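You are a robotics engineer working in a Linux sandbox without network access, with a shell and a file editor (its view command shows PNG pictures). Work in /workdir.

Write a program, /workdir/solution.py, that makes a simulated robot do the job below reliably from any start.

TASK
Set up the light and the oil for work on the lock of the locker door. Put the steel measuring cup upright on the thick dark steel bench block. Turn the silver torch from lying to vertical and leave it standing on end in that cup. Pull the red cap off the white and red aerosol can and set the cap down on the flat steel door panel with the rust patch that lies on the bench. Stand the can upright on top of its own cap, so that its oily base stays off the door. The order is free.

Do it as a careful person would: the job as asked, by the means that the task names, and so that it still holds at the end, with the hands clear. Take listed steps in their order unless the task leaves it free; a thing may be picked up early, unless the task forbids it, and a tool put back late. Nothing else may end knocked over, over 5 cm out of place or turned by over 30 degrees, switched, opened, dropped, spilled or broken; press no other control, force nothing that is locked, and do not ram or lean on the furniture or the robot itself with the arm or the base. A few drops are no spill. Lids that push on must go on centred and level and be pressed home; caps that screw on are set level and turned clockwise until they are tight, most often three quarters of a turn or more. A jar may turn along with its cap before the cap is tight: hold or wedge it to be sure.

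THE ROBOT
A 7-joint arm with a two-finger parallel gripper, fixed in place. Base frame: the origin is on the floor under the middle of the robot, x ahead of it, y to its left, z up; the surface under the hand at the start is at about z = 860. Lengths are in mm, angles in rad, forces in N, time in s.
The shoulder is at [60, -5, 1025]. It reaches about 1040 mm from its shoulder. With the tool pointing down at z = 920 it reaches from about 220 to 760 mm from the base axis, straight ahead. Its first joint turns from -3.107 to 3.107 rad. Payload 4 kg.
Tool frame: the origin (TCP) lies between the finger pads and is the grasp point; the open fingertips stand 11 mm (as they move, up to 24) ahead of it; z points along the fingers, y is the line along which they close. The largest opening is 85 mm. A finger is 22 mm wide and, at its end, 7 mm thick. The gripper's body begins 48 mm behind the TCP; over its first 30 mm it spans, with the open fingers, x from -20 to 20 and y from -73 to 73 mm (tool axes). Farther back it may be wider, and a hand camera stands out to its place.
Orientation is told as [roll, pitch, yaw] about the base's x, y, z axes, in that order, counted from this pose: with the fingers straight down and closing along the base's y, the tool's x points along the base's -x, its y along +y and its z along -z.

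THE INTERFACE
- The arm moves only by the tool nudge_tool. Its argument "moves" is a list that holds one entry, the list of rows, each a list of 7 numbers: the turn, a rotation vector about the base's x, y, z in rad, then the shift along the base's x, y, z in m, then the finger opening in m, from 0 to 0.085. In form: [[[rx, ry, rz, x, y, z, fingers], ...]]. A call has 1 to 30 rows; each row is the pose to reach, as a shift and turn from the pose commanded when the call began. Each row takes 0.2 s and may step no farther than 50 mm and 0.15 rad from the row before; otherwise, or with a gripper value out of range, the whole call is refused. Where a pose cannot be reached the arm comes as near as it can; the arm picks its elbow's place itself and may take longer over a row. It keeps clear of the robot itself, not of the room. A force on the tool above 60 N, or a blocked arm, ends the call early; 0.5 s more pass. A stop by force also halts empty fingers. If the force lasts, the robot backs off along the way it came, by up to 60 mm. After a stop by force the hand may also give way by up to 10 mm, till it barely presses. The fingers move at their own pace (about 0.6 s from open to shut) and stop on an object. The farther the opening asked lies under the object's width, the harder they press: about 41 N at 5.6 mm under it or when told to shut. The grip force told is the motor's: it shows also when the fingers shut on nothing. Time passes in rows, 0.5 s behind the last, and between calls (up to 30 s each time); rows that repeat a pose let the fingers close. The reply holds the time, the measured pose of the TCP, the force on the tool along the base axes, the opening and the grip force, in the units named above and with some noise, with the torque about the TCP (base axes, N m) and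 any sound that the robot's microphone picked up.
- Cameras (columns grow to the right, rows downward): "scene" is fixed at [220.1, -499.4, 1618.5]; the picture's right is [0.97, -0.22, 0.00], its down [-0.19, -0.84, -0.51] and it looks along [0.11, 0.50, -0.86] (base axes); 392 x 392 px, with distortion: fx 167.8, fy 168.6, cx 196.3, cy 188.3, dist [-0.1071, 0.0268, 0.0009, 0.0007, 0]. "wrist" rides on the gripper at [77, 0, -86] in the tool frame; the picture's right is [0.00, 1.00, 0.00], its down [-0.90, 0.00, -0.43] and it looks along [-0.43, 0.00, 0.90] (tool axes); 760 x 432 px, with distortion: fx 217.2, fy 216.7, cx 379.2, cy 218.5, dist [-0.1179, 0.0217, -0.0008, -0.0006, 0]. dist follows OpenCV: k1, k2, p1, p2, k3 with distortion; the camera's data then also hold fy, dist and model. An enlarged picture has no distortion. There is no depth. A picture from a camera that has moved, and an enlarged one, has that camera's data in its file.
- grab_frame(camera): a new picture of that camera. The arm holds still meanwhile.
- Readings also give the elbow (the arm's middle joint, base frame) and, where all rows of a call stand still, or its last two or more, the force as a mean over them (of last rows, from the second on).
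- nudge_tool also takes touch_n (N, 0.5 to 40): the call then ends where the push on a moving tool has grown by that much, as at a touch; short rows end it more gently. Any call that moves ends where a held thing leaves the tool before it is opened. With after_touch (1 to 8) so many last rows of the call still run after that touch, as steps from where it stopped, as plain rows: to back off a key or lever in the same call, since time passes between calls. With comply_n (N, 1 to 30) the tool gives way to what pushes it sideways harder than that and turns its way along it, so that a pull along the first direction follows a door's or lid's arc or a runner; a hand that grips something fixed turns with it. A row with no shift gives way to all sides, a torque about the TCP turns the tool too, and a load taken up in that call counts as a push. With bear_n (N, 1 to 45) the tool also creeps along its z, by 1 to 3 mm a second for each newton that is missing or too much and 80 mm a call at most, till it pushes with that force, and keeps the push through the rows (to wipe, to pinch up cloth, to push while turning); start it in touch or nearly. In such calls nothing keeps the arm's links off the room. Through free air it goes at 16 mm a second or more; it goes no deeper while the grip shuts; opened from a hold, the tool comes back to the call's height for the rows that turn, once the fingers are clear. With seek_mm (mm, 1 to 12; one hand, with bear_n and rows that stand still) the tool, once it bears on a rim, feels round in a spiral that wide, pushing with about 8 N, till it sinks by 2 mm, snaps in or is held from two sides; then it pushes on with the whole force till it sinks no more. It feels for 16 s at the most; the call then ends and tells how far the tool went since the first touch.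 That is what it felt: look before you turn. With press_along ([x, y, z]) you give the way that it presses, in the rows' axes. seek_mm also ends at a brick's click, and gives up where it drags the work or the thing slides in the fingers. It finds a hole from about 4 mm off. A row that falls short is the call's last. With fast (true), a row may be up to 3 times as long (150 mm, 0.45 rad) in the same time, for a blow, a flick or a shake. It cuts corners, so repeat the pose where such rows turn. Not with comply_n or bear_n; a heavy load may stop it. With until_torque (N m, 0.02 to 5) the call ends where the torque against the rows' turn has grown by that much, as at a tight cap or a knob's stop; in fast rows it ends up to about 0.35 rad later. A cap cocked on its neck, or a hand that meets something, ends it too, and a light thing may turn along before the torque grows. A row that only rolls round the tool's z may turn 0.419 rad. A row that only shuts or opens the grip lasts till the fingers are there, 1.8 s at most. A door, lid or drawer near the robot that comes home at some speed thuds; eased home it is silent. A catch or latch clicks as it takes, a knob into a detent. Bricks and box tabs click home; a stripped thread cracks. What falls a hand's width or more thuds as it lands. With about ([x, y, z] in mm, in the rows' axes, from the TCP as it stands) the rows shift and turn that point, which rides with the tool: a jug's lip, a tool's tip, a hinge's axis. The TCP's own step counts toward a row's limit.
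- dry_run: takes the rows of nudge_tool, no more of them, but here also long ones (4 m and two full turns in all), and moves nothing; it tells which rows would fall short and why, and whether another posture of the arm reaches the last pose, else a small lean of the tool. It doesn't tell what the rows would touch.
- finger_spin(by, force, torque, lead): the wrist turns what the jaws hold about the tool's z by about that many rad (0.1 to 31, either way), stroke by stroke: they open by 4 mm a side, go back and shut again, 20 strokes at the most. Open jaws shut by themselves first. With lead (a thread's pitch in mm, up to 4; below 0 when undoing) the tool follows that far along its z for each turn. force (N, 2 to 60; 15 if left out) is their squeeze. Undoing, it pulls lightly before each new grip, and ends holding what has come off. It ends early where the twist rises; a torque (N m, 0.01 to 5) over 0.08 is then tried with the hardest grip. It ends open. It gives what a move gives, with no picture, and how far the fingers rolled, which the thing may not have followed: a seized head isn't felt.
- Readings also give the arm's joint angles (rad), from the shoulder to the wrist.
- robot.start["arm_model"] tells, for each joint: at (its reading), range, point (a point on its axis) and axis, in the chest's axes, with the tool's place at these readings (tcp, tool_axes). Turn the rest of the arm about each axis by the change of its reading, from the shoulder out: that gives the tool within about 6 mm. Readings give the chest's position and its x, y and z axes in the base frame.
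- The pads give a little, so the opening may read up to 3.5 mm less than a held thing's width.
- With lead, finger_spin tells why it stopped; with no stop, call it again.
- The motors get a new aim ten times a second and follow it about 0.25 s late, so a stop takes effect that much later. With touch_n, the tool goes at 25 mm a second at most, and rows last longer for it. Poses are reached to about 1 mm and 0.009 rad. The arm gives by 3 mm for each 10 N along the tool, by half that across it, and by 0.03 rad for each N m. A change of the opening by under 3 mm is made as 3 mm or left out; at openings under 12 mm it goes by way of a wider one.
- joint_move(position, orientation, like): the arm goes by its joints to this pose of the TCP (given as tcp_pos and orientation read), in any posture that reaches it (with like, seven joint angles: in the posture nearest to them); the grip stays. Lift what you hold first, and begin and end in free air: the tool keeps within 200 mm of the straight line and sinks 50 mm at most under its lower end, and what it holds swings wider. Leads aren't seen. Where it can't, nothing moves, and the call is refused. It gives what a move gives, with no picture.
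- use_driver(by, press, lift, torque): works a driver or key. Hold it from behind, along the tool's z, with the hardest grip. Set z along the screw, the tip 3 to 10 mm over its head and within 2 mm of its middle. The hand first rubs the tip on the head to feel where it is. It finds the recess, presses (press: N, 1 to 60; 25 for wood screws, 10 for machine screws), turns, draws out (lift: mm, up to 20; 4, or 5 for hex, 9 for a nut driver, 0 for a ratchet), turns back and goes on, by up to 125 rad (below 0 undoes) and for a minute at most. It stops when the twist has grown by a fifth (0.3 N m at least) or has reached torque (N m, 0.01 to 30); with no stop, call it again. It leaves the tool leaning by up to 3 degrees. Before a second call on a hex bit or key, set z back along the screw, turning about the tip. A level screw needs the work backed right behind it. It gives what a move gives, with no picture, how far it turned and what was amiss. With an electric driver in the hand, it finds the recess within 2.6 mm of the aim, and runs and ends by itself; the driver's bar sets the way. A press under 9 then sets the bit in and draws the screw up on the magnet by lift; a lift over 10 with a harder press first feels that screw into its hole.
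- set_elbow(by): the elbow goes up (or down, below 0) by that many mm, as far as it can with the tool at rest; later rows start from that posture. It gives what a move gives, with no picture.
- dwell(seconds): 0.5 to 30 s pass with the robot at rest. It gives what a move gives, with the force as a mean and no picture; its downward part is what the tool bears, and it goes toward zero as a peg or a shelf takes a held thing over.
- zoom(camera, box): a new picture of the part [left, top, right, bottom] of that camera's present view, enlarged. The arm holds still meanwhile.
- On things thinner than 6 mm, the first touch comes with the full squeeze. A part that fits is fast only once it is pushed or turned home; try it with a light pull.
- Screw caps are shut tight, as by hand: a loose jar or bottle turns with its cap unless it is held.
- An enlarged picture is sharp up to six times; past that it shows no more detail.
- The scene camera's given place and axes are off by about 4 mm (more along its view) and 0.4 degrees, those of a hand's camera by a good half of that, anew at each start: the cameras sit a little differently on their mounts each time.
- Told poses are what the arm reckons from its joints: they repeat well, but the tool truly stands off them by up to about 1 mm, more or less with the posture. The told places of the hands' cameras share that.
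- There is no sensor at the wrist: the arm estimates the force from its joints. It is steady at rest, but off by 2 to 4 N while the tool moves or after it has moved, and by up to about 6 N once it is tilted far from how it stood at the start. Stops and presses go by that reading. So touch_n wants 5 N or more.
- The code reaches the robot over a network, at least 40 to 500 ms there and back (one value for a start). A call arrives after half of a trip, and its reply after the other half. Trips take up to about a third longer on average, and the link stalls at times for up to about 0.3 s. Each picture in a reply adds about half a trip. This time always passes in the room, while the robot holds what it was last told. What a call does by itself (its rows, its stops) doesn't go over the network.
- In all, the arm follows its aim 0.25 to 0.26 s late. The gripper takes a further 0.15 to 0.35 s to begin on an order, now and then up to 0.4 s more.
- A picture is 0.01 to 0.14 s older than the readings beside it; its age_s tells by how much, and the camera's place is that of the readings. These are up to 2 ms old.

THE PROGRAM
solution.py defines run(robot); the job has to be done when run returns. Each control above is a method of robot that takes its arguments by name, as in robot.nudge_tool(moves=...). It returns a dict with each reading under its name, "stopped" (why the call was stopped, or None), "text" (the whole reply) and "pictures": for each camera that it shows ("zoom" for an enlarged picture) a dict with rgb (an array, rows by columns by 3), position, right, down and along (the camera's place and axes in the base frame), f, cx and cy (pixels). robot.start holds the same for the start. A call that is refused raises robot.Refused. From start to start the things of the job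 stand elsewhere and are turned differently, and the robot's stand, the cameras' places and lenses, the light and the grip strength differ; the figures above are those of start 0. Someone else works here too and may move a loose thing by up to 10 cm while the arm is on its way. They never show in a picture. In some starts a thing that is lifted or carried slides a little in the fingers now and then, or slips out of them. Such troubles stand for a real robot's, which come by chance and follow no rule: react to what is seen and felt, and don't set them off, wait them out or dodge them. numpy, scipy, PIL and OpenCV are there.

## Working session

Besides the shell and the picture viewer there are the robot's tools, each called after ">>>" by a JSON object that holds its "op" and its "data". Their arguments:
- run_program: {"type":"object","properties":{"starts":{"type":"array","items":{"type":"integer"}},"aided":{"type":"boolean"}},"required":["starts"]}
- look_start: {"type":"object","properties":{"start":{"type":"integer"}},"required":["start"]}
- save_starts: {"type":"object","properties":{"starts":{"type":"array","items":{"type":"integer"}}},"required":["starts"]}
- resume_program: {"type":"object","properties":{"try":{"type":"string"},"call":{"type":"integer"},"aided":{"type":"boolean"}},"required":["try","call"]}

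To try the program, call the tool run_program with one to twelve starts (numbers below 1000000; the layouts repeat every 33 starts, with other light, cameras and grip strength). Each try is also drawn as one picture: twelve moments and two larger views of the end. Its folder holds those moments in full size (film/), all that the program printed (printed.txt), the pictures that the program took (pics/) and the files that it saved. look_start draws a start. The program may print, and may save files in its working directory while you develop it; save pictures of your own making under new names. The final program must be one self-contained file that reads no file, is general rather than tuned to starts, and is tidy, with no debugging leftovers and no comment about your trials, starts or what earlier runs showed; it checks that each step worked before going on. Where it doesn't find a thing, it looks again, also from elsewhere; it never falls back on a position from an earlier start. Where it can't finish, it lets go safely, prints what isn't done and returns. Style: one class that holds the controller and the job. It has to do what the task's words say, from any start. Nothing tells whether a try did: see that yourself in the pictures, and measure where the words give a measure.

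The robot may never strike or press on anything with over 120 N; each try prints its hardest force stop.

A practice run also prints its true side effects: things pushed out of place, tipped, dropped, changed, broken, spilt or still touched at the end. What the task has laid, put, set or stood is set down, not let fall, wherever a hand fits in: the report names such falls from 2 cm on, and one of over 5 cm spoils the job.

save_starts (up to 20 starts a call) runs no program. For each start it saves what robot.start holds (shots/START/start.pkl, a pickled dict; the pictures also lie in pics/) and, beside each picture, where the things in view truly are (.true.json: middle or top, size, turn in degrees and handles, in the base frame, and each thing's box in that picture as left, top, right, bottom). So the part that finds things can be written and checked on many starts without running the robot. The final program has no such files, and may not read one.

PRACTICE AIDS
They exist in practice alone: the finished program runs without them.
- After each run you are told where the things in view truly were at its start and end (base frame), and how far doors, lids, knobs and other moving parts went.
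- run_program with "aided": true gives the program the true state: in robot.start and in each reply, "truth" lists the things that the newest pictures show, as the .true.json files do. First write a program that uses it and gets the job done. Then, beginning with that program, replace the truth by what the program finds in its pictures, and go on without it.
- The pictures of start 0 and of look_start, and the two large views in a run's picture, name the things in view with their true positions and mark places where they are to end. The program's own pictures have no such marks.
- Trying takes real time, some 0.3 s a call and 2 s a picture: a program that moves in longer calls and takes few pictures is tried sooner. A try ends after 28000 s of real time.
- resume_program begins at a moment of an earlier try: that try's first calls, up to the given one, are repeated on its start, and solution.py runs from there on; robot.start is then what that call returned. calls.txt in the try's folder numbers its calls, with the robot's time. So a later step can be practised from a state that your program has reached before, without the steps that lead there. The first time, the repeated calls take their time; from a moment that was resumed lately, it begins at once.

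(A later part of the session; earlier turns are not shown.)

```bash
cd /workdir && cat solution.py | sed -n 1,420p
```

```text
"""Sets up the torch and the oil can for work on the locker door.

Lengths are in mm and angles in rad. A pose is a 4 x 4 matrix in the base frame.
"""
import cv2
import numpy as np
from scipy.ndimage import gaussian_filter1d
from scipy.spatial.transform import Rotation

BENCH = 860.0
SHOULDER = np.array([60.0, 0.0, 1025.0])
UPPER_ARM, FOREARM, HAND = 420.8, 314.4, 309.5
JOINT_LOW = np.array([-2.9, -0.6, 0.17, -2.6, 0.25, -2.85])    # without the elbow's swivel
JOINT_HIGH = np.array([2.9, 2.0, 2.45, 2.6, 2.0, 2.85])
MAST = np.array([-60.0, 0.0])   # the elbow swivels aside where it comes near the robot's own mast
OPEN = 85.0
TOUCH = 6.0
LIFT = 62.0         # how far a thing is raised before it is carried
HIGH = BENCH + 370  # height of the TCP for overviews
CLUTTER = 40.0      # height that small things on the bench may have
TO_CABINET = 315.0  # free room from the middle of the door panel to the cabinet on its left
TO_LOCKER = 140.0   # and to the locker box behind it
SURE = 0.36         # the evidence from which a thing counts as found
FAINT = 0.12        # and that which will do where it is known to be


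# -------------------------------------------------------------------- poses

def shift(x=0.0, y=0.0, z=0.0):
    pose = np.eye(4)
    pose[:3, 3] = x, y, z
    return pose


def turn(axes, *angles):
    """Pose (or poses) turned about its own axes, one after the other."""
    pose = np.eye(4)
    for axis, angle in zip(axes, angles):
        i, j = {"X": (1, 2), "Y": (2, 0), "Z": (0, 1)}[axis]
        step = np.tile(np.eye(4), np.shape(angle) + (1, 1))
        step[..., i, i] = step[..., j, j] = np.cos(angle)
        step[..., j, i] = np.sin(angle)
        step[..., i, j] = -np.sin(angle)
        pose = pose @ step
    return pose


def facing(heading, tilt=0.0):
    """Tool pointing down, swung by tilt towards heading, with the camera on that side."""
    return turn("ZYZ", heading, np.pi - tilt, np.pi)


def apply(pose, points):
    return points @ np.swapaxes(pose[..., :3, :3], -1, -2) + pose[..., None, :3, 3]


def twisted(twist):
    """The pose that is shifted by the first three numbers and turned by the last three."""
    return shift(*twist[:3]) @ turn("XYZ", *twist[3:])


def around(count):
    return np.arange(count) * 2 * np.pi / count


def azimuth(point):
    return np.arctan2(point[1] - SHOULDER[1], point[0] - SHOULDER[0])


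def gap(a, b):
    """Shift and turn between two poses."""
    return (np.linalg.norm(a[:3, 3] - b[:3, 3]),
            Rotation.from_matrix(a[:3, :3] @ b[:3, :3].T).magnitude())


def between(a, b, step, angle):
    """Even steps from one pose to another, none longer than step or turning more than angle."""
    count = int(np.max(np.divide(gap(a, b), (step, angle)))) + 1
    swing = Rotation.from_matrix(a[:3, :3].T @ b[:3, :3]).as_rotvec()
    shares = np.arange(1, count + 1) / count
    poses = a + shares[:, None, None] * (b - a)
    poses[:, :3, :3] = a[:3, :3] @ Rotation.from_rotvec(shares[:, None] * swing).as_matrix()
    return list(poses)


def level(pose):
    """The turn of a pose about the vertical alone."""
    return turn("Z", np.arctan2(pose[1, 0], pose[0, 0]))


def joints_of(poses):
    """The six joint angles that reach the poses with the elbow straight up."""
    wrist = poses[..., :3, 3] - HAND * poses[..., :3, 2] - SHOULDER
    cosine = ((wrist ** 2).sum(-1) - UPPER_ARM ** 2 - FOREARM ** 2) / (2 * UPPER_ARM * FOREARM)
    base = np.arctan2(wrist[..., 1], wrist[..., 0])
    elbow = np.arccos(np.clip(cosine, -1, 1))
    shoulder = (np.arctan2(np.hypot(wrist[..., 0], wrist[..., 1]), wrist[..., 2])
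                - np.arctan2(FOREARM * np.sin(elbow), UPPER_ARM + FOREARM * np.cos(elbow)))
    rest = np.swapaxes(turn("ZY", base, shoulder + elbow), -1, -2) @ poses
    return np.stack([base, shoulder, elbow, -np.arctan2(rest[..., 1, 2], rest[..., 0, 2]),
                     np.arccos(np.clip(rest[..., 2, 2], -1, 1)),
                     -np.arctan2(-rest[..., 2, 1], rest[..., 2, 0])], -1)


def cramp(joints):
    """How much too near to the mast the elbow stands."""
    elbow = SHOULDER + UPPER_ARM * turn("ZY", joints[..., 0], joints[..., 1])[..., :3, 2]
    return np.maximum(175 - np.linalg.norm(elbow[..., :2] - MAST, axis=-1), 0)


def pose_of(joints):
    base, shoulder, elbow, twist, bend, roll = np.moveaxis(joints, -1, 0)
    return (shift(*SHOULDER) @ turn("ZY", base, shoulder) @ shift(z=UPPER_ARM)
            @ turn("Y", elbow) @ shift(z=FOREARM)
            @ turn("ZYZ", -twist, bend, np.pi - roll) @ shift(z=HAND))


def lathe(*profile):
    """A convex round part, from pairs of height and radius. One pair gives a ring."""
    return np.array([(r * np.cos(a), r * np.sin(a), z) for z, r in profile for a in around(48)])


def box(xs, ys, zs):
    return np.array([(x, y, z) for x in xs for y in ys for z in zs], float)


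# -------------------------------------------------------------------- the things and the hand

# Each thing is a list of convex parts, with its origin in the middle of its base.
SHAPES = {
    "cap": [lathe((0, 32.3), (42.5, 32), (46, 28.5))],
    "can": [lathe((15, 32.5), (127, 32.5), (136, 27.2), (145, 18.5)), lathe((4, 32.5)),
            lathe((126.5, 32.4)), lathe((145.5, 16.7)), lathe((143, 7.9), (160, 7.9))],
    "cup": [lathe((0, 35), (52, 39.3)), lathe((52, 39.3)), box((30, 126), (-8.5, 8.5), (50, 51))],
    "torch": [lathe((1.5, 12.3), (4, 14.4), (115, 14.4)),
              lathe((95, 11), (122, 21.2), (162.5, 21.3), (165, 19.8))],
    "block": [box((-79.4, 79.4), (-54.4, 54.4), (0, 50)), box((-79.4, 79.4), (-54.4, 54.4), (50,))],
    "door": [box((-153.5, 153.5), (-100.5, 100.5), (19, 20))],
}
POINTS = {name: np.vstack(parts) for name, parts in SHAPES.items()}
HEIGHT = {name: points[:, 2].max() for name, points in POINTS.items()}
BAND = lathe((9.5, 32.5))   # the middle of the red band round the foot of the can
CAP_SEAT = 130.0    # height of the cap's edge on the can
CAP_GRIP = 16.3     # height of the TCP over that edge at which the fingertips bear on the can
CAP_TRIES = (       # offsets from that height; at 4 the cap is only lifted, in case its pop went unheard
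    0, -0.6, -1.2, -1.7, -2.2, 4, 1.0, 0.4, -0.3, -0.9, -1.5, -2.0, -2.5, -3.0, 4)
SLABS = ("block", "door")
RESTS = {   # the ways in which each thing may rest on a level surface
    "cap": [shift(), shift(z=32.2) @ turn("Y", np.pi / 2)],
    "can": [shift(), shift(z=32.5) @ turn("Y", np.pi / 2)],
    "torch": [shift(z=14.4) @ turn("Y", np.pi / 2 - 0.055)],
    "cup": [shift()], "block": [shift()], "door": [shift()],
}
LEANS = [   # the torch with one end on the bench and the other on something else
    shift(z=low) @ turn("Y", np.pi / 2 - slope)
    for low, slope in ((13, 0.25), (12, 0.5), (55, -0.2), (97, -0.48))]
NESTING = ({"cap", "can"}, {"cup", "torch"})

# The things to be moved, in order, and what each ends on.
SUPPORT = {"cap": "door", "can": "cap", "cup": "block", "torch": "cup"}
SEAT = {"cap": 20.0, "can": 46.0, "cup": 50.0, "torch": 5.0}        # its height over that one's base
PLAY = {"cap": (124, 71), "can": (6, 6), "cup": (45, 21), "torch": (23, 23)}    # most from the middle
OVER = {"cap": 45.0, "can": 25.0, "cup": 30.0, "torch": 65.0}       # height to come in at
OPENING = {"cap": OPEN, "can": OPEN, "cup": 34.0, "torch": 58.0}    # opening to come with
SHUT = {"cap": 57.0, "can": 57.5, "cup": 0.0, "torch": 21.0}        # and to hold it with
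SLACK = {   # how far a held thing may shift and turn between two looks, in the tool frame
    "can": np.array([5, 1.0, 5, 0.008, 0.05, 0.008]),
    "cup": np.array([5, 1.5, 5, 0.05, 0.05, 0.008]),
    "torch": np.array([5, 2.0, 4, 0.008, 0.05, 0.02]),
}


def upright(pose):
    return pose[2, 2] > 0.7


def leaning(name, pose):
    return name == "torch" and 0.1 < abs(pose[2, 2]) < 0.7


def middle_of(name, pose):
    return apply(pose, np.array([[0, 0, HEIGHT[name] / 2]]))[0]


def lowest(name, pose):
    return apply(pose, POINTS[name])[:, 2].min()


def apart(name, a, b):
    """How far a thing has moved between two poses."""
    points = POINTS[name] if name in SLABS + ("cup",) else np.array([[0, 0, 0], [0, 0, HEIGHT[name]]])
    return np.linalg.norm(apply(a, points) - apply(b, points), axis=-1).max()


def hand_spheres(opening):
    """Middles and radii of spheres that fill the hand, in the tool frame."""
    half = opening / 2
    tip = 24.0 - 13.0 * (opening / OPEN) ** 2.5
    side = [(x, half + 3.5, tip - back, 4.5) for x in (-7, 0, 7) for back in (4, 11)]
    side += [(x, half + 5, tip - back, 7) for x in (-5, 5) for back in (20, 30)]
    side += [(0, half + 12, tip - 44, 15), (0, 12 + 0.7 * half, -48, 20), (0, 32 + 0.65 * half, -62, 19),
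             (87, 25, -106, 28), (58, 24, -165, 34)]
    middle = [(0, 0, -76, 30), (-40, 0, -92, 16), (-40, 0, -108, 16), (87, 0, -106, 28)]
    middle += [(0, 0, z, 48) for z in (-125, -170, -215, -260)] + [(0, 0, -310, 58)]
    spheres = np.array(middle + side + [(x, -y, z, r) for x, y, z, r in side], float)
    return spheres[:, :3], spheres[:, 3]


def distance_to(name, pose, points):
    """Distance of points from a thing; below zero inside it."""
    local = (points - pose[:3, 3]) @ pose[:3, :3]
    distance = np.inf
    for part in SHAPES[name]:
        low, high = part.min(0), part.max(0)
        if high[2] == low[2]:
            continue
        outside = np.abs(local - (low + high) / 2) - (high - low) / 2
        if len(part) > 8:
            radius = np.interp(local[..., 2], part[::48, 2], part[::48, 0])
            outside = np.stack([np.hypot(local[..., 0], local[..., 1]) - radius, outside[..., 2]], -1)
        distance = np.minimum(distance, np.linalg.norm(np.maximum(outside, 0), axis=-1)
                              + np.minimum(outside.max(-1), 0))
    return distance


def hidden(eye, points, spheres, things):
    """Which points are hidden from the eye by spheres or things."""
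    length = np.linalg.norm(points - eye, axis=-1, keepdims=True)
    rays = (points - eye) / length
    middles, radii = spheres[0] - eye, spheres[1]
    reach = (middles ** 2).sum(-1) - radii ** 2
    ahead = rays @ middles.T
    blocked = ((ahead ** 2 > reach) & (ahead > 0) & (ahead < length + radii / 2) & (reach > 300)).any(-1)
    for name, pose in things.items():
        way = points[..., None, :] - rays[..., None, :] * (length * np.geomspace(0.004, 0.9, 48))[..., None]
        blocked |= distance_to(name, pose, way).min(-1) < -0.7
    return blocked


def options(pairs):
    """Poses and their costs as two arrays."""
    poses, costs = zip(*pairs)
    return np.array(poses), np.array(costs, float)


# -------------------------------------------------------------------- finding things in pictures

OFFSETS = np.arange(-26, 26.1, 0.5)     # where edges are sought across an outline, in pixels
FLAT = np.array([1, 1, 0, 0, 0, 0.015])  # how a thing may move on a level surface
FREE = np.array([1, 1, 1, 0.015, 0.015, 0.015])


def slopes_of(colour, brightness):
    return [cv2.Sobel(colour, -1, *way, scale=1 / 8) / brightness for way in ((1, 0), (0, 1))]


def make_view(picture, spheres, mount):
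    """An undistorted picture, made ready for finding colours and edges."""
    rgb = cv2.GaussianBlur(picture["rgb"].astype(np.float32), (0, 0), 0.9)
    colour = rgb @ np.array([[1 / 3, 1.5, 0.75], [1 / 3, -1.5, 0.75], [1 / 3, 0, -1.5]], np.float32)
    bright = colour[..., :1] + 12
    slopes = slopes_of(colour, cv2.GaussianBlur(bright, (0, 0), 5)[..., None])
    pose, axes = shift(*picture["position"]), np.c_[picture["right"], picture["down"], picture["along"]]
    pose[:3, :3] = Rotation.from_matrix(axes).as_matrix()
    return {"told": pose, "pose": pose @ mount, "spheres": spheres, "f": picture["f"],
            "middle": np.array([picture["cx"], picture["cy"]]), "size": np.array(rgb.shape[1::-1]),
            "colour": colour, "slopes": slopes,
            "tint": np.dstack([rgb[..., 0] - rgb[..., 1], rgb[..., 0] - rgb[..., 2]]) / bright,
            "grain": 0.008 + 1.5 * np.median(np.linalg.norm(slopes[0], axis=-1))}


def project(view, points):
    """Pixels and depths of points, and which of them lie inside the picture."""
    local = (points - view["pose"][:3, 3]) @ view["pose"][:3, :3]
    depth = np.maximum(local[..., 2], 10)
    pixels = view["middle"] + view["f"] * local[..., :2] / depth[..., None]
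    return pixels, depth, (depth > 10) & ((pixels > 3) & (pixels < view["size"] - 4)).all(-1)


def sample(image, pixels):
    return cv2.remap(image, pixels.astype(np.float32), None, cv2.INTER_LINEAR,
                     borderMode=cv2.BORDER_REPLICATE)


def visible(view, points, things):
    """Which of the points show in a view."""
    seen = project(view, points)[2]
    seen[seen] = ~hidden(view["pose"][:3, 3], points[seen], view["spheres"], things)
    return seen


def outline(view, name, things):
    """Visible points on a thing's outline, with the outward direction of each in the picture."""
    points, normals = [np.zeros((0, 3))], [np.zeros((0, 2))]
    for part in SHAPES[name]:
        corners = apply(things[name], part)
        pixels, depth, _ = project(view, corners)
        if depth.min() <= 10:
            corners, pixels = corners[depth > 10], pixels[depth > 10]
        if len(corners) < 3:
            continue
        hull = cv2.convexHull(pixels.astype(np.float32), returnPoints=False)[:, 0]
        hull = np.r_[hull, hull[0]]
        sides = np.diff(pixels[hull], axis=0)
        lengths = np.linalg.norm(sides, axis=1) + 1e-9
        ends = np.r_[0, np.cumsum(lengths)]
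        marks = np.arange(0, ends[-1] - 0.5, np.clip(ends[-1] / 100, 2.5, 12))
        side = np.searchsorted(ends, marks, "right") - 1
        points.append(np.stack([np.interp(marks, ends, column) for column in corners[hull].T], -1))
        normals.append(sides[side, ::-1] * (1, -1) / lengths[side, None])
    points, normals = np.vstack(points), np.vstack(normals)
    seen = visible(view, points, things)
    return points[seen], normals[seen]


def edges(view, name, points, normals):
    """For each outline point, how clear an edge lies at each offset across the outline."""
    pixels, depth, _ = project(view, points)
    spots = pixels[:, None] + normals[:, None] * OFFSETS[:, None]
    dx, dy = (sample(slope, spots) for slope in view["slopes"])
    nx, ny = normals.T[:, :, None, None]
    across, along = dx * nx + dy * ny, dy * nx - dx * ny
    red = across[..., 1]
    if name == "cap":
        across, along = np.minimum(across[..., 1:2], 0) / 2, along[..., 1:2] / 2
    across, along = (across ** 2).sum(-1), (along ** 2).sum(-1)
    clear = np.maximum(across - along, 0) / (across + along + view["grain"] ** 2)
    if name != "cap":
        browner = gaussian_filter1d(sample(view["tint"], spots)[..., 1], 3.0, order=1)
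        banding = np.clip(np.abs(red) * 12 - 0.4, 0, 1.2) * (name == "can")
        clear *= np.clip(0.75 + 20 * browner, 0.5, 1.0) + banding
    steep = gaussian_filter1d(across, 1.0)
    clear[:, 1:-1] *= (steep[:, 1:-1] >= steep[:, 2:]) & (steep[:, 1:-1] > steep[:, :-2])
    clear[:, [0, -1]] = 0
    slant = -((pixels - view["middle"]) * normals).sum(-1) / view["f"]
    pull = np.c_[normals, slant] @ view["pose"][:3, :3].T * (view["f"] / depth)[:, None]
    return clear, pull


def leverage(frame, points, pull):
    """How far outline points move across the outline for each shift and turn of a frame."""
    return np.hstack([pull @ frame[:3, :3], np.cross(points - frame[:3, 3], pull) @ frame[:3, :3]])


def agreement(clear, moves, width):
    """How well each outline point lies on an edge, once moved by so many pixels."""
    near = np.exp(-0.5 * ((OFFSETS[:, None] - OFFSETS) / width) ** 2)
    table = np.minimum(clear @ near, clear.max(-1, keepdims=True))
    columns = np.clip(np.rint((moves - OFFSETS[0]) * 2).astype(int), 0, len(OFFSETS) - 1)
    return table[np.arange(len(clear)), columns]


def settle(effect, clear, search, width=1.5):
    """The mix of motions that best lays an outline on edges; effect tells what each one does."""
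    best, random = np.zeros((1, effect.shape[1])), np.random.default_rng(0)
    for scale, blur in ((2.0, 3.0), (0.6, 2.0), (0.3, 1.5), (0.12, 1.0))[:4 * search]:
        steps = scale * random.normal(size=(1500, best.shape[1])) * random.random((1500, 1))
        trials = np.resize(best, steps.shape) + steps
        merit = agreement(clear, trials @ effect.T, blur).mean(-1) - 0.004 * (trials ** 2).sum(-1)
        best = trials[np.argsort(-merit)[:50]]
    mix = best[0]
    for width in np.geomspace(width, 1.0, 10):
        weights = clear * np.exp(-0.5 * ((OFFSETS - (effect @ mix)[:, None]) / width) ** 2)
        total = weights.sum(-1) + 1e-9
        trust = effect.T * total / (total + 0.2) / 4
        mix = np.linalg.solve(trust @ effect + np.eye(len(mix)), trust @ (weights @ OFFSETS / total))
    return mix


def fit(views, name, things, spread, frame=None):
    """Fits a thing's pose to the edges; spread tells how far it may shift and turn in the frame."""
    pose = things[name]
    if frame is None:
        frame = shift(*middle_of(name, pose))
    for search in (True, True, False):
        effects, clears = [], []
        for view in views:
            points, normals = outline(view, name, {**things, name: pose})
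            if len(points):
                clear, pull = edges(view, name, points, normals)
                effects.append(leverage(frame, points, pull) * spread)
                clears.append(clear)
        if sum(map(len, clears)) < 15:
            break
        mix = settle(np.vstack(effects), np.vstack(clears), search)
        pose = frame @ twisted(mix * spread) @ np.linalg.inv(frame) @ pose
        spread = spread * 0.6
    return pose


def calibrate(views, things):
    """Fits a camera's mounting error, and the places of the things, to its views."""
    things, mount = dict(things), np.linalg.inv(views[0]["told"]) @ views[0]["pose"]
    spread = np.array([2.5, 2.5, 2.5, 0.005, 0.005, 0.005])
    for width in (5.0, 3.0, 1.5, 1.2):
        effects, clears = [], []
        frames = {name: shift(*things[name][:3, 3]) for name in things}
        for view in views:
            view["pose"] = view["told"] @ mount
            for name in things:
                points, normals = outline(view, name, things)
                if len(points):
                    clear, pull = edges(view, name, points, normals)
                    own = leverage(frames[name], points, pull) * 5 * FLAT
                    effects.append(np.hstack([-leverage(view["pose"], points, pull) * spread]
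                                             + [own * (other == name) for other in things]))
                    clears.append(clear)
        if not effects:
            break
        mix = settle(np.vstack(effects), np.vstack(clears), False, width).reshape(-1, 6)
        mount = mount @ twisted(mix[0] * spread)
        for name, own in zip(things, mix[1:]):
            things[name] = frames[name] @ twisted(own * 5 * FLAT) @ np.linalg.inv(frames[name]) @ things[name]
    return mount, things


def own_colour(name, tint):
    """From 0 to 1, how much a tint is the thing's own: red for the cap, else steel and not wood."""
    return np.clip((tint[..., 0] - 0.4) / 0.4 if name == "cap" else (0.36 - tint[..., 1]) / 0.26, 0, 1)
```

```bash
cd /workdir && cat solution.py | sed -n 420,800p
```

```text
def banded(views, things):
    """The share of the can's band that looks red; a half where too little of it shows."""
    band, red, area = apply(things["can"], BAND), 1.5, 3.0
    for view in views:
        pixels, upper = (project(view, band + things["can"][:3, 2] * up)[0] for up in (0, 5))
        weights = np.clip(np.linalg.norm(upper - pixels, axis=1) - 2, 0, 1) * visible(view, band, things)
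        red += weights @ own_colour("cap", sample(view["tint"], pixels[None])[0])
        area += weights.sum()
    return red / area


def on_slab_edge(view, points, things):
    """Which points fall on the outline of the door or the block in a view."""
    pixels, near = project(view, points)[0], np.zeros(len(points), bool)
    for slab in set(SLABS) & set(things):
        corners, depth, _ = project(view, apply(things[slab], SHAPES[slab][0]))
        if depth.min() > 10:
            hull = cv2.convexHull(corners.astype(np.float32))
            near |= np.abs([cv2.pointPolygonTest(hull, pixel.tolist(), True) for pixel in pixels]) < 2
    return near


def evidence(views, name, things):
    """How far the edges and colours in the views bear out a thing's pose, from 0 to about 1."""
    edge, colour, contrast, count = 0.0, 0.0, 0.0, 0
    for view in views:
        points, normals = outline(view, name, things)
        if len(points):
            clear, pull = edges(view, name, points, normals)
            beside = agreement(clear, np.arange(-12, 13, 2)[:, None] + np.zeros(len(points)), 1.3)
            across = np.r_[-7:-2, 3:8] * np.linalg.norm(pull, axis=1, keepdims=True)
            spots = project(view, points)[0][:, None] + normals[:, None] * across[..., None]
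            tint = sample(view["tint"], spots)
            step = (tint[:, 5:].mean(1) - tint[:, :5].mean(1)) @ ((-2, 0) if name == "cap" else (0, 6))
            own = ~on_slab_edge(view, points, things) if name in SUPPORT else np.ones(len(points))
            edge += own @ (beside[6] - beside.mean(0))
            colour += own_colour(name, tint[:, :5]).mean(-1).sum()
            contrast += own @ np.clip(step, 0, 1)
            count += len(points)
    sureness = (edge + 0.4 * contrast) / (count + 20) * min(0.2 + 1.2 * colour / max(count, 1), 1)
    return sureness * (0.3 + 1.4 * banded(views, things) if name == "can" else 1)


def can_stayed(before, after, can, lift):
    """Whether the can's side looks more as if it stood still between two views than as if it was lifted."""
    side = azimuth(before["pose"][:3, 3] - can[:3, 3] + SHOULDER) + np.linspace(-0.8, 0.8, 25)
    points = np.array([[(32 * np.cos(a), 32 * np.sin(a), z) for a in side] for z in range(20, 122, 2)])
    points += can[:3, 3]
    pairs = (before, points), (after, points), (after, apply(lift, points))
    first, stayed, lifted = (np.log(sample(view["colour"], project(view, spots)[0])[..., 0] + 12)
                             for view, spots in pairs)
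    return np.std(stayed - first) < np.std(lifted - first)


def candidates(views, name, pose, reach, count=4):
    """Likely poses of a thing that rests as in the pose, found in a plan of the bench around it."""
    cell = 3.0 if reach < 300 else 4.0
    rest = shift(*-pose[:2, 3]) @ pose
    corners = apply(rest, POINTS[name])
    height = corners[:, 2].max() - 35 * (name == "can") if upright(pose) else corners[:, 2].mean()
    half = int(np.linalg.norm(corners[:, :2], axis=1).max() / cell) + 6
    steps = np.arange(-int(reach / cell) - half, int(reach / cell) + half + 1) * cell
    grid = np.stack(np.broadcast_arrays(pose[0, 3] + steps, pose[1, 3] + steps[:, None], height), -1)
    plan, weight = 0.0, 0.2
    for view in views:
        pixels, seen = project(view, grid)[0], visible(view, grid, {})
        colour = sample(view["colour"], pixels)
        dx, dy = slopes_of(colour, colour[..., :1] + 12)
        total = (dx ** 2 + dy ** 2).sum(-1) + 0.06 ** 2
        layers = [(dx ** 2 - dy ** 2).sum(-1) / total, (2 * dx * dy).sum(-1) / total,
                  own_colour(name, sample(view["tint"], pixels)) - 0.5]
        plan = plan + seen[..., None] * np.dstack(layers)
        weight = weight + seen[..., None]
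    plan = (plan / weight).astype(np.float32)
    yaws = around(1 if name in ("cap", "can", "torch") and upright(pose) else 48)
    yaws, scores = yaws[:24] - np.pi / 2 if name in SLABS else yaws, []
    for yaw in yaws:
        mask = np.zeros((2 * half + 1,) * 2, np.uint8)
        for part in SHAPES[name]:
            flat = (apply(turn("Z", yaw) @ rest, part)[:, :2] / cell + half) * 16
            cv2.fillConvexPoly(mask, cv2.convexHull(flat.astype(np.int32)), 1, shift=4)
        ring = cv2.dilate(mask, cv2.getStructuringElement(cv2.MORPH_ELLIPSE, (9, 9))) - mask
        dy, dx = np.gradient(cv2.GaussianBlur(mask.astype(np.float32), (0, 0), 0.8))
        steep = np.hypot(dx, dy) + 1e-9
        kernels = ((dx ** 2 - dy ** 2) / steep / steep.sum(), 2 * dx * dy / steep / steep.sum(),
                   0.7 * (mask / mask.sum() - ring / ring.sum()))
        scores.append(sum(cv2.filter2D(plan[..., i], -1, kernel) for i, kernel in enumerate(kernels)))
    scores = np.array(scores)[:, half:-half, half:-half]
    grid, found = grid[half:-half, half:-half], []
    for _ in range(count):
        index, row, column = np.unravel_index(scores.argmax(), scores.shape)
        found.append((scores.max(), shift(*grid[row, column, :2]) @ turn("Z", yaws[index]) @ rest))
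        similar = np.cos(yaws - yaws[index]) > (-2 if name in SLABS else 0)
        scores[similar[:, None, None] & (np.linalg.norm(grid - grid[row, column], axis=-1) < 45)] = -9
    return found


class Job:
    """Drives the arm through the job. A step that goes wrong raises RuntimeError."""

    def __init__(self, robot):
        self.robot = robot
        self.things = {}        # name -> pose
        self.homes = {}         # name -> pose when first seen
        self.placed = set()     # names of the things that were set down in their places
        self.checked = set()    # names of the things seen in their places since the last grip
        self.lost = set()       # names of the things that have to be searched for
        self.capped = True      # whether the cap sits on the can
        self.held = None        # name of the thing in the fingers
        self.in_hand = None     # its pose in the tool frame
        self.walls = []         # (point, normal) of planes that the hand stays in front of
        self.mount = np.eye(4)  # how the hand's camera sits off its told place
        self.view = None        # the last view of that camera
        self.eye = None         # its pose in the tool frame
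        self.opening = OPEN
        self.note(robot.start)

    # ---------------------------------------------------------------- moving the arm

    def note(self, reply):
        self.reply = reply
        self.tool = (shift(*reply["tcp_pos"]) @ turn("ZYX", *reply["orientation"][::-1])
                     @ np.diag([-1.0, 1, -1, 1]))
        if self.held:
            self.things[self.held] = self.tool @ self.in_hand

    def rows(self, poses, **settings):
        """Runs tool poses as rows. Tells whether a touch ended them."""
        poses = [step for a, b in zip([self.tool, *poses], poses) for step in between(a, b, 48, 0.145)]
        for first in range(0, len(poses), 30):
            part = poses[first:first + 30]
            rows = [[*Rotation.from_matrix(pose[:3, :3] @ self.tool[:3, :3].T).as_rotvec(),
                     *(pose[:3, 3] - self.tool[:3, 3]) / 1000, self.opening / 1000] for pose in part]
            self.note(self.robot.nudge_tool(moves=[np.array(rows).tolist()], **settings))
            stopped = self.reply["stopped"] or ""
            if self.held and ("left the tool" in stopped or not self.gripping(self.held)):
                name, self.held = self.held, None
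                self.things[name] = shift(z=BENCH - lowest(name, self.things[name])) @ self.things[name]
                raise RuntimeError(f"the {name} has left the fingers")
            if "as much as was asked" in stopped:
                return True
            if gap(self.tool, part[-1])[0] > (4 if stopped else 25):
                raise RuntimeError(f"the arm {stopped or 'fell short'}")
        return False

    def gripping(self, name):
        return self.reply["width"] > SHUT[name] + 1.5 and self.reply["grasp_force"] > 8

    def fingers(self, opening):
        self.opening = min(opening, OPEN)
        self.rows([self.tool] * 2)

    @staticmethod
    def reachable(pose):
        """The pose, leaned away from the robot as far as it takes to reach out to it."""
        heading, leans = azimuth(pose[:3, 3]), np.arange(0, 0.9, 0.005)
        leaned = turn("ZYZ", heading, -leans, -heading) @ pose
        leaned[:, :3, 3] = pose[:3, 3]
        joints = joints_of(leaned)
        excess = 9 * (joints[:, 2] < JOINT_LOW[2]) + np.maximum(joints[:, 4] - JOINT_HIGH[4], 0)
        return leaned[np.argmin(excess + 0.6 * leans)]

    def straight(self, goal, step=20.0, **settings):
        """Moves the TCP along a line. Tells whether a touch ended the move."""
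        return self.rows([self.reachable(pose) for pose in between(self.tool, goal, step, 0.05)], **settings)

    def clearance(self, poses, opening, skip=(), load=None, floor=BENCH + CLUTTER):
        """Least distance of the hand, and of a load in it, from all that is known."""
        middles, radii = hand_spheres(opening)
        if load is not None:
            middles, radii = np.vstack([middles, load]), np.r_[radii, np.zeros(len(load))]
        points = apply(poses, middles)
        floors = np.where(radii > 15, BENCH + CLUTTER, floor)
        from_column = np.linalg.norm(points[..., :2] - SHOULDER[:2], axis=-1) - 90
        free = np.minimum(points[..., 2] - floors, from_column)
        for point, normal in self.walls:
            free = np.minimum(free, (points - point) @ normal)
        for name, pose in self.things.items():
            if name not in skip:
                free = np.minimum(free, distance_to(name, pose, points))
        return (free - radii).min(-1)

    def room(self, poses):
        """The clearance of the hand as it is, with what it holds."""
        if self.held:
            load = apply(self.in_hand, POINTS[self.held][::2])
            return self.clearance(poses, self.reply["width"], (self.held,), load)
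        return self.clearance(poses, max(self.opening, self.reply["width"]))

    def clear_way(self, goal):
        """Closely spaced poses along the lowest way to a goal, by the joints, that is clear."""
        ways = []
        for rise in (0, 25, 50, 80, 120, 170, 230):
            top = min(self.tool[2, 3], goal[2, 3]) + rise
            raised = [self.reachable(shift(z=top - end[2, 3]) @ end) if top > end[2, 3] else end
                      for end in (self.tool, goal)]
            joints = joints_of(np.array([self.tool, *raised, goal]))
            joints[1:3, 1] = np.maximum(joints[1:3, 1], np.minimum(joints[[0, 3], 1], 0.2))
            joints[1:] = np.clip(joints[1:], JOINT_LOW, JOINT_HIGH)
            way = pose_of(np.vstack([np.linspace(a, b, 60) for a, b in zip(joints, joints[1:])]))
            free, places = self.room(way), way[:, :3, 3]
            wanted = [free[end] - 2 + 0.15 * np.linalg.norm(places - places[end], axis=1) for end in (0, -1)]
            ways.append((min(np.min(free - np.minimum(np.minimum(*wanted), 18)), 0), -rise, way))
        lack, _, way = max(ways, key=lambda entry: entry[:2])
        if lack < -10:
            raise RuntimeError("there is no clear way")
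        return way

    def travel(self, goal):
        """Goes to a pose on a clear way, starting and ending gently, and keeps the elbow up."""
        way = self.clear_way(self.reachable(goal))
        steps = np.array([gap(a, b) for a, b in zip(way, way[1:])])
        reached = np.r_[0, np.cumsum(np.max(steps / ((30, 0.1) if self.held else (42, 0.13)), axis=1))]
        total = reached[-1]
        count, ease = int(total) + 4, min(0.9, total / 2)
        marks = np.interp(np.arange(count) + 1, [0, 2, count - 2, count], [0, ease, total - ease, total])
        joints = np.stack([np.interp(marks, reached, angles) for angles in joints_of(way).T], -1)
        self.rows(list(pose_of(joints)))
        sag = SHOULDER[2] + UPPER_ARM * np.cos(joints_of(self.tool)[1]) - self.reply["elbow"][2]
        if sag > 12:
            self.note(self.robot.set_elbow(by=float(sag)))

    def swivelled(self):
        return abs(self.reply["joint angles"][2]) > 0.7

    def unwind(self, goal):
        """Goes to a pose high over the bench and takes the plain posture there."""
        angles = Rotation.from_matrix(goal[:3, :3] @ np.diag([-1.0, 1, -1])).as_euler("xyz")
        self.note(self.robot.joint_move(position=goal[:3, 3].tolist(), orientation=angles.tolist(),
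                                        like=np.insert(joints_of(goal), 2, 0).tolist()))

    # ---------------------------------------------------------------- looking

    def picture(self, camera):
        height, width = self.robot.start["pictures"][camera]["rgb"].shape[:2]
        return self.robot.zoom(camera=camera, box=[0, 0, width, height])["pictures"]["zoom"]

    def spheres(self, tool):
        middles, radii = hand_spheres(self.reply["width"])
        return apply(tool, middles), radii

    def look(self):
        """Takes a new view with the hand's camera."""
        self.view = make_view(self.picture("wrist"), self.spheres(self.tool), self.mount)
        self.eye = np.linalg.inv(self.tool) @ self.view["pose"]
        if self.held in SLACK and upright(self.things[self.held]):
            self.follow(self.held)
        return self.view

    def follow(self, name):
        """Notes how the held thing sits in the fingers, where it may have turned or slid down."""
        found = [(max(evidence([self.view], name, self.things), 1.5 * FAINT), self.things[name])]
        for drop in (0, 12, 24, 36) if name == "can" else (0,):
            start = shift(z=-drop) @ self.things[name]
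            pose = fit([self.view], name, {**self.things, name: start}, SLACK[name], self.tool)
            found.append((evidence([self.view], name, {**self.things, name: pose}) - 0.003 * drop, pose))
        self.things[name] = max(found, key=lambda entry: entry[0])[1]
        self.in_hand = np.linalg.inv(self.tool) @ self.things[name]

    def possible(self, name, pose):
        """Whether a thing could rest at a pose: borne by something and inside nothing."""
        points, middle = apply(pose, POINTS[name]), middle_of(name, pose)
        low, high = points[:, 2].min(), points[:, 2].max()
        borne = low < BENCH + 8 or name in SLABS or name == "cap" and self.capped
        for other, where in self.things.items():
            if other not in (name, self.held):
                borne = borne or distance_to(other, where, np.array([*middle[:2], low - 0.5])) < 4
                probes = middle + 0.8 * (points - middle)
                top = apply(where, POINTS[other])[:, 2].max()
                probes[:, 2] = np.clip(top - 0.5, low + 8, max(high, low + 8))
                nested = {name, other} in NESTING and upright(pose) and upright(where)
                if not nested and distance_to(other, where, probes).min() < 0:
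                    return False
        return borne

    def locate(self, views, name, guesses, reach, least=SURE):
        """Finds a thing within reach of the guessed poses; at its known pose the least evidence will do."""
        known = self.things.get(name)
        others = {other: pose for other, pose in self.things.items() if not (self.capped and other == "can")}
        found = []
        for guess in guesses:
            likely = candidates(views, name, guess, reach)
            for likeness, start in likely + [(likely[0][0] + 0.25, guess)] * (guess is known):
                if start is known or leaning(name, start) or self.possible(name, start):
                    loose = len(views) > 1 and leaning(name, start)
                    pose = fit(views, name, {**others, name: start}, 4 * (FREE if loose else FLAT))
                    sureness = evidence(views, name, {**others, name: pose}) - 0.05 * loose
                    if sureness > (least if start is known else SURE):
                        far = 0 if known is None else np.clip(apart(name, known, pose) / 500 - 0.24, 0, 0.2)
                        found.append((sureness + 0.25 * likeness - far, pose if sureness > SURE else known))
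        if found:
            self.things[name] = pose = max(found, key=lambda entry: entry[0])[1]
            self.lost.discard(name)
            if name == "cap":
                self.capped = pose[2, 3] > BENCH + CAP_SEAT - 10
                if self.capped:
                    self.things["can"] = pose @ shift(z=-CAP_SEAT)
        return bool(found)

    def spot(self, name, least=2 * FAINT):
        """Looks for a thing near its known pose in the last view. Gives how far it has moved."""
        known = self.things[name]
        if not self.locate([self.view], name, [known], 130, least):
            return np.inf
        return apart(name, known, self.things[name])

    def perch(self, heading, distance, spin):
        """A tool pose high over the bench, at least so far from the shoulder."""
        pose = shift(*SHOULDER[:2]) @ turn("Z", heading) @ shift(distance, 0, HIGH) @ facing(spin, 0.3)
        if cramp(joints_of(pose)):
            return self.perch(heading, distance + 10, spin)
        return self.reachable(pose)

    def overviews(self, heading):
        """Views from high up: round a heading, then on along the bench to the right."""
        move = self.unwind
        for swing, distance, spin in ((0.1, 400, 1.2), (0, 400, 0), (-0.35, 400, -1.2), (-0.8, 470, 0),
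                                      (-1.15, 470, 0), (-0.4, 500, 0), (0.2, 500, 0), (0.4, 400, 0.6)):
            pose = self.perch(heading + swing, distance, spin)
            if self.room(pose) > 20 and (self.walls or swing < 0.15):
                move(pose)
                move = self.travel
                yield self.look()

    def views_round(self, spot):
        """Views from high up of the bench round a spot; each adds the most to what the others show."""
        steps = np.arange(-600, 601, 50)
        offsets = box(steps, steps, (0,))
        cells = offsets + (*spot[:2], BENCH + 25)
        worth = 1 / (1 + (np.linalg.norm(offsets, axis=1) / 130) ** 3)
        for point, normal in self.walls:
            worth *= (cells - point) @ normal > 0
        poses = np.array([self.perch(azimuth(spot) + swing, distance, spin)
                          for swing in np.arange(-1.2, 0.7, 0.2)
                          for distance in (380, 480, 580) for spin in (-1.2, -0.6, 0, 0.6, 1.2)])
        poses = poses[(self.room(poses) > 20) & (self.strain(poses) < 1.5)]
        eyes = (poses @ self.eye)[:, :3, 3]
        shown = np.array([self.shown(cells, pose, {}) for pose in poses])
        shown = shown * np.minimum(450 / np.linalg.norm(cells - eyes[:, None], axis=-1), 1)
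        for _ in range(6):
            best = np.argmax(shown @ worth)
            worth *= 1 - 0.5 * shown[best]
            shown *= np.clip(np.linalg.norm(eyes - eyes[best], axis=1) / 150, 0.1, 1)[:, None]
            self.travel(poses[best])
            if self.swivelled():
                self.unwind(poses[best])
            yield self.look()

    def survey(self):
        """Finds all things, and how the hand's camera sits on its mount."""
        middle = shift(*SHOULDER[:2]) @ turn("Z", azimuth(self.tool[:3, 3])) @ shift(350, 0, BENCH)
        guesses = {"cap": middle @ shift(z=CAP_SEAT), "door": middle, "block": middle, "cup": middle,
                   "torch": middle @ RESTS["torch"][0]}
        scene = make_view(self.picture("scene"), self.spheres(self.tool), np.eye(4))
        caps = [candidates([view], "cap", guesses["cap"], 600)[0] for view in (self.look(), scene)]
        likeness, cap = max(caps, key=lambda entry: entry[0])
        views = []
        for view in self.overviews(azimuth((cap if likeness > 0.55 else self.tool)[:3, 3])):
            views.append(view)
            if len(views) < 4:
                continue
            for name, guess in guesses.items():
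                if name == "torch" and self.things:
                    self.align(views)
                if name not in self.things:
                    self.locate(views, name, [guess], 850)
            if "door" in self.things:
                door = self.things["door"]
                behind = door[:3, 1] * np.sign((door[:3, 3] - SHOULDER) @ door[:3, 1])
                left = np.cross([0, 0, 1], behind)
                self.walls = [(door[:3, 3] + TO_CABINET * left, -left),
                              (door[:3, 3] + TO_LOCKER * behind, -behind)]
            if len(self.things) == len(SHAPES):
                break

    def align(self, views):
        """Fits the camera's mounting error and the places of the things to views of them at rest."""
        things = {name: pose for name, pose in self.things.items() if name != "can"}
        self.mount, things = calibrate(views, things)
```

```bash
cd /workdir && cat solution.py | sed -n 800,1170p
```

```text
        self.mount, things = calibrate(views, things)
        self.things.update(things)
        if "cap" in things:
            self.things["can"] = things["cap"] @ shift(z=-CAP_SEAT)

    def search(self, name):
        """Looks from high up for a thing that is not where it was thought to be."""
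        last = self.things[name]
        self.lost.add(name)
        if name == "cap" and self.capped:
            guesses = [shift(*last[:2, 3], BENCH + CAP_SEAT)]
        else:
            below = shift(*last[:2, 3], BENCH)
            heights = [0] + [HEIGHT[slab] for slab in SLABS if name not in SLABS]
            guesses = [below @ shift(z=height) @ rest for height in heights for rest in RESTS[name]]
            guesses += [below @ lean for lean in LEANS if name == "torch"]
            if name in ("cap", "can", "torch"):
                other, height = ("can", CAP_SEAT) if name == "cap" else (SUPPORT[name], SEAT[name])
                if other in self.things:
                    guesses.append(shift(*self.things[other][:3, 3]) @ shift(z=height))
        views = []
        for view in self.views_round(middle_of(name, last)):
            views.append(view)
            if len(views) >= 3 and self.locate(views, name, guesses, 350 if len(views) < 5 else 700):
                return
        raise RuntimeError(f"the {name} is nowhere to be seen")

    def shown(self, points, tool, things):
        """Which points the hand's camera would see from a tool pose."""
        return visible({**self.view, "pose": tool @ self.eye, "spheres": self.spheres(tool)}, points, things)

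    def in_sight(self, name, tool):
        """The share of a thing that it would see."""
        others = {other: tool @ self.in_hand if other == self.held else pose
                  for other, pose in self.things.items() if other != name}
        return self.shown(apply(self.things[name], SHAPES[name][0]), tool, others).mean()

    def go_to_see(self, name, poses, costs):
        """Goes to that one of the tool poses which shows a thing best for its cost."""
        poses = np.array([self.reachable(pose) for pose in poses])
        costs = costs + np.minimum(self.strain(poses), 5) + np.maximum(15 - self.room(poses), 0) / 5
        best = min(np.argsort(costs)[:30],
                   key=lambda index: costs[index] - 10 * min(self.in_sight(name, poses[index]), 0.6))
        self.travel(poses[best])
        self.look()

    # ---------------------------------------------------------------- choosing grips and places

    @staticmethod
    def strain(poses):
        """A cost that grows as the elbow nears the mast and the joints their limits; endless past these."""
        joints = joints_of(poses)
        margin = np.minimum(joints - JOINT_LOW, JOINT_HIGH - joints)
        cost = (np.maximum(0.35 - margin, 0) ** 2).sum(-1) * 8 + 0.15 * np.abs(joints[..., [3, 5]]).sum(-1)
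        return np.where(margin.min(-1) > 0, cost + cramp(joints) / 50, np.inf)

    def crowding(self, poses, name):
        """A cost that grows as the hand nears other things on its way to a grip; endless if they meet."""
        back = np.array([shift(z=-z) for z in (0, 35, 70)])
        skip = (name, "door", self.capped and "can") if name == "cap" else (name,)
        free = self.clearance(poses[:, None] @ back, OPENING[name], skip, floor=BENCH - 8).min(-1)
        return np.where(free > 3, (np.maximum(30 - free, 0) / 15) ** 2, np.inf)

    def grips_of(self, name):
        """Tool poses in the thing's frame, with their costs."""
        spins = (0, np.pi)
        if name == "cap" and self.capped:
            return options((shift(z=CAP_GRIP) @ facing(a), 0) for a in around(24))
        if name == "cap" and upright(self.things[name]):
            return options((shift(z=28) @ facing(a, tilt), 2 * tilt)
                           for a in around(24) for tilt in (0, 0.25, 0.5))
        if name == "cap":
            return options((shift(z=26) @ facing(a, 0.75) @ turn("Z", spin), 0)
                           for a in around(24) for spin in spins)
        if name == "cup":
            return options((turn("Z", a) @ shift(35, 0, 42) @ facing(side), np.cos(a) / 2)
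                           for a in around(24) if np.cos(a) < 0.6 for side in (np.pi / 2, -np.pi / 2))
        if name == "can":
            return options((shift(z=103) @ facing(a, tilt) @ turn("Z", spin) @ shift(z=-3),
                            2 * abs(tilt - 0.9) + 3 * (spin == 0))
                           for a in around(24) for tilt in (0.8, 0.9, 1.05, 1.2) for spin in spins)
        return options((shift(z=87) @ facing(a, tilt) @ turn("Z", spin) @ shift(z=-depth),
                        1.5 * abs(tilt - 1.1) + 0.2 * depth + (spin == 0))
                       for a in around(48) for tilt in (1.0, 1.15, 1.3, 1.45, 1.6, 1.75, 1.95, 2.15)
                       for spin in spins for depth in (6, 8, 10))

    def goals_of(self, name):
        """Poses in which the thing may end, with their costs."""
        seat = self.things[SUPPORT[name]] @ shift(z=SEAT[name])
        heading = azimuth(seat[:3, 3])
        if name == "cap":
            spots = [(seat @ shift(x, y), (x / 120) ** 2 + (y / 50) ** 2)
                     for x in (-70, -35, 0, 35, 70) for y in (-54, -42, -28, 0, 28, 42, 54)]
            return options((shift(*spot[:3, 3]) @ turn("ZYZ", heading, -lean, a), cost + 40 * lean)
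                           for spot, cost in spots for lean in (0, 0.025, 0.05, 0.1, 0.2) for a in around(12))
        return options((shift(*seat[:3, 3]) @ turn("Z", heading + a), (1 - np.cos(a)) * (name == "cup"))
                       for a in around(24))

    def homes_of(self, name):
        """Poses in which the thing may be put back, with their costs."""
        return options((self.homes[name] @ turn("Z", a), 1 - np.cos(a))
                       for a in around(48) if name != "cup" or np.cos(a) > 0.9)

    def plan(self, name, goals, goal_costs):
        """The cheapest pair of a grip and one of the goals for a thing, held or not, if there is one."""
        if self.held:
            grips, costs = np.linalg.inv(self.in_hand)[None], np.zeros(1)
        else:
            grips, costs = self.grips_of(name)
            costs += self.strain(self.things[name] @ grips) + self.crowding(self.things[name] @ grips, name)
            best = np.argsort(costs)[:100]
            grips, costs = grips[best], costs[best]
        places = goals @ grips[:, None]
        swing = np.abs(joints_of(places) - joints_of(self.things[name] @ grips)[:, None]).sum(-1)
        total = (costs[:, None] + goal_costs + self.strain(places) + 0.1 * swing).ravel()
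        best = np.argsort(total)[:3000]
        total = total[best] + self.crowding(places.reshape(-1, 4, 4)[best], name)
        if not np.isfinite(total.min()):
            return None
        grip, goal = divmod(best[total.argmin()], len(goals))
        return grips[grip], goals[goal]

    # ---------------------------------------------------------------- taking and setting down

    def approach(self, name, grip):
        """Brings the open fingers round a thing, looking again on the way. Tells whether it stayed put."""
        self.travel(self.things[name] @ grip @ shift(z=-100))
        self.look()
        moved = self.spot(name)
        if moved < 20:
            self.straight(self.things[name] @ grip @ shift(z=-55))
            self.look()
            moved = self.spot(name)
            if moved < 10:
                pick = self.things[name] @ grip
                self.straight(pick @ shift(z=-45))
                if not self.straight(pick, step=5, touch_n=TOUCH) or gap(self.tool, pick)[0] < 4:
                    self.look()
                    moved = self.spot(name)
                    if moved < 8:
                        self.straight(pick)
                        self.things[name] = pick @ np.linalg.inv(grip)
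                        return True
            self.straight(self.tool @ shift(z=-70))
        if moved > 30:
            self.search(name)
        return False

    def grip(self, name, opening):
        in_hand = np.linalg.inv(self.tool) @ self.things[name]
        self.fingers(opening)
        if not self.gripping(name):
            raise RuntimeError(f"the fingers missed the {name}")
        self.held, self.in_hand = name, in_hand
        self.placed.discard(name)
        self.checked.clear()

    def take(self, name):
        """Grips a thing so that it can be set in its place, and lifts it."""
        self.opening = OPENING[name]
        if name in self.lost:
            self.search(name)
        for _ in range(5):
            plan = self.plan(name, *self.goals_of(name)) or self.plan(name, *self.homes_of(name))
            if not plan:
                raise RuntimeError(f"there is no grip for the {name}")
            if self.approach(name, plan[0]):
                break
        else:
            raise RuntimeError(f"the fingers cannot get round the {name}")
        top = self.tool[2, 3] + LIFT
        if name == "cap" and self.capped:
            self.pull_cap()
            self.opening = SHUT[name]
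        else:
            self.grip(name, SHUT[name])
        self.straight(shift(z=top - self.tool[2, 3]) @ self.tool, step=10)
        self.look()

    def pull_cap(self):
        """Pries the cap off: as the fingers shut on it, their tips push the can's shoulder away."""
        pick = shift(z=BENCH + CAP_SEAT + CAP_GRIP - self.tool[2, 3]) @ self.tool
        for offset in CAP_TRIES:
            self.straight(shift(z=offset) @ pick)
            self.grip("cap", 0.0)
            if offset > 1 or "pop" in self.reply["text"]:
                before, start = self.look(), self.tool
                self.straight(shift(z=16) @ start, step=3)
                if can_stayed(before, self.look(), self.things["can"], self.tool @ np.linalg.inv(start)):
                    self.capped = False
                    return
                self.straight(shift(z=-1) @ start, step=2, touch_n=TOUCH)
            self.held = None
            self.things["cap"] = self.things["can"] @ shift(z=CAP_SEAT)
            self.fingers(80.0)
        raise RuntimeError("the cap does not come off")

    def carry(self, name):
        """Brings the held thing to where its support shows. Gives its goal, if any, in that one's frame."""
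        below = SUPPORT[name]
        for _ in range(5):
            known, plan = self.things[below], self.plan(name, *self.goals_of(name))
            if not plan or not self.done(below):
                return None
            grip, goal = plan
            over = shift(z=OVER[name]) @ goal @ grip
            axes = turn("Z", np.arctan2(over[1, 2], over[0, 2]))[:3, :3]
            asides = box((0, -60, -120, -180), (0, -70, 70, -130, 130), (25, 60))
            self.go_to_see(below, [shift(*axes @ aside) @ over for aside in asides],
                           np.linalg.norm(asides, axis=1) / 100)
            moved = self.spot(below, FAINT)
            if moved < 20 and self.done(below):
                return np.linalg.inv(known) @ goal
            if moved == np.inf:
                self.search(below)
        raise RuntimeError(f"the {below} does not stay in place")

    def put(self, name):
        """Sets the held thing down on its support, aiming anew from each look, and lets go."""
        below, goal = SUPPORT[name], self.carry(name)
        if goal is None:
            self.put_back(name)
            raise RuntimeError(f"the {name} needs a new grip")

        def place():
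            return self.things[below] @ goal @ np.linalg.inv(self.in_hand)

        if gap(self.tool, shift(z=OVER[name]) @ place())[0] > 30:
            self.travel(shift(z=OVER[name]) @ place())
            self.look()
        self.straight(shift(z=OVER[name]) @ place())
        for tries in range(4):
            self.straight(shift(z=OVER[name] / 2) @ place(), step=10)
            self.look()
            if self.in_sight(below, self.tool) > 0.25 and self.spot(below, FAINT) > 12:
                self.straight(shift(z=OVER[name]) @ self.tool)
                raise RuntimeError(f"the {below} has moved")
            self.straight(shift(z=OVER[name] / 2 - 2) @ place())
            touched = self.straight(shift(z=-16) @ place(), step=2, touch_n=TOUCH)
            self.look()
            off = np.linalg.inv(self.things[below] @ goal) @ self.things[name]
            if (touched and -12 < off[2, 3] < 20 and off[2, 2] > np.cos(0.05 + 0.03 * tries)
                    and np.hypot(*off[:2, 3]) < min(0.7 * PLAY[name][1], 15) + 2 * tries):
                break
            self.straight(shift(z=10) @ self.tool)
        else:
            self.straight(shift(z=OVER[name]) @ self.tool)
            raise RuntimeError(f"the {name} does not come to stand on the {below}")
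        pose = self.things[name]
        self.release(shift(*pose[:2, 3], self.things[below][2, 3] + SEAT[name]) @ level(pose))
        self.check(name)

    def put_back(self, name):
        """Sets the held thing down where it was first seen."""
        grip, goal = self.plan(name, *self.homes_of(name)) or (np.linalg.inv(self.in_hand), self.homes[name])
        self.travel(shift(z=LIFT) @ goal @ grip)
        self.straight(shift(z=-15) @ goal @ grip, step=3, touch_n=TOUCH)
        self.release(goal)

    def release(self, pose):
        """Lets the held thing come to rest at a pose, draws the hand back and looks."""
        name, self.held = self.held, None
        self.things[name] = pose
        self.fingers(OPENING[name])
        self.straight(self.tool @ shift(z=-100), step=12)
        self.look()

    def check(self, name):
        """Sees whether a thing that was set down stands in its place, from elsewhere if need be."""
        below = SUPPORT[name]
        self.placed.discard(name)
        if self.spot(name) == np.inf:
            self.go_round(name)
            if self.spot(name) == np.inf:
                self.search(name)
        if self.in_sight(below, self.tool) > 0.25:
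            self.spot(below, FAINT)
        self.placed.add(name)
        self.checked.add(name)
        if not self.done(name):
            self.placed.discard(name)
            raise RuntimeError(f"the {name} is not in its place")

    def go_round(self, name):
        """Looks at a thing aslant, from another side."""
        middle = middle_of(name, self.things[name])
        poses = np.array([shift(*middle) @ facing(a, 0.7) @ turn("Z", spin) @ shift(z=-190)
                          for a in around(16) for spin in (0, np.pi)])
        swing = np.abs(joints_of(poses) - joints_of(self.tool)).sum(-1)
        self.go_to_see(name, poses, 0.3 * swing + 5 * (swing < 0.8))

    # ---------------------------------------------------------------- the job

    def done(self, name):
        """Whether a thing was set down in its place and, as last seen, still stands there."""
        if name in SLABS:
            return name in self.things
        if name not in self.placed:
            return False
        offset = (np.linalg.inv(self.things[SUPPORT[name]] @ shift(z=SEAT[name])) @ self.things[name])[:3, 3]
        return upright(self.things[name]) and all(np.abs(offset) < (*PLAY[name], 4))

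    def recover(self, name):
        """Draws the empty hand back after a mishap; the thing then has to be searched for."""
        if not self.held:
            self.lost.add(name)
            self.fingers(max(OPENING[name], self.reply["width"]))
            if self.tool[2, 3] < HIGH - 40:
                self.straight(shift(z=30) @ self.tool @ shift(z=-70))
            elif self.swivelled():
                self.unwind(self.perch(azimuth(self.homes[name][:3, 3]), 450, 0))

    def move(self, name):
        """Takes a thing, unless it is held already, and sets it in its place."""
        if not self.held:
            self.take(name)
        self.put(name)

    def inspect(self, name):
        """Sees whether a thing still stands in its place after the work on others."""
        self.go_round(name)
        self.check(name)

    def let_go(self):
        """Lowers what is still in the fingers until it rests, and leaves it there."""
        if self.held:
            drop = lowest(self.held, self.things[self.held]) - BENCH + 10
            self.straight(shift(z=-drop) @ self.tool, step=4, touch_n=TOUCH)
            self.release(self.things[self.held])

    def attempt(self, step, *names):
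        """Runs a step and tells whether it went through."""
        try:
            step(*names)
        except (RuntimeError, self.robot.Refused) as error:
            print(f"{step.__name__}: {error}")
            return False
        return True

    def run(self):
        """Moves whatever is not in its place yet, until all is done or keeps going wrong."""
        for _ in range(3):
            if len(self.things) < len(SHAPES):
                self.attempt(self.survey)
        self.homes = dict(self.things)
        mishaps = dict.fromkeys(SUPPORT, 0)
        for _ in range(40):
            due = [name for name, below in SUPPORT.items()
                   if name in self.things and self.done(below) and not self.done(name) and mishaps[name] < 6]
            stale = [name for name in ("can", "torch")
                     if self.done(name) and name not in self.checked and mishaps[name] < 6]
            if self.held:
                name, step = self.held, self.move if self.held in due else self.put_back
            elif due or stale:
                name, step = (due[0], self.move) if due else (stale[0], self.inspect)
            else:
                break
            if not self.attempt(step, name):
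                mishaps[name] += 2 if name in self.lost else 1
                self.attempt(self.recover, name)
        self.attempt(self.let_go)
        for name, below in SUPPORT.items():
            if not self.done(name):
                print(f"Not done: the {name} does not stand on the {below}.")


def run(robot):
    Job(robot).run()
```

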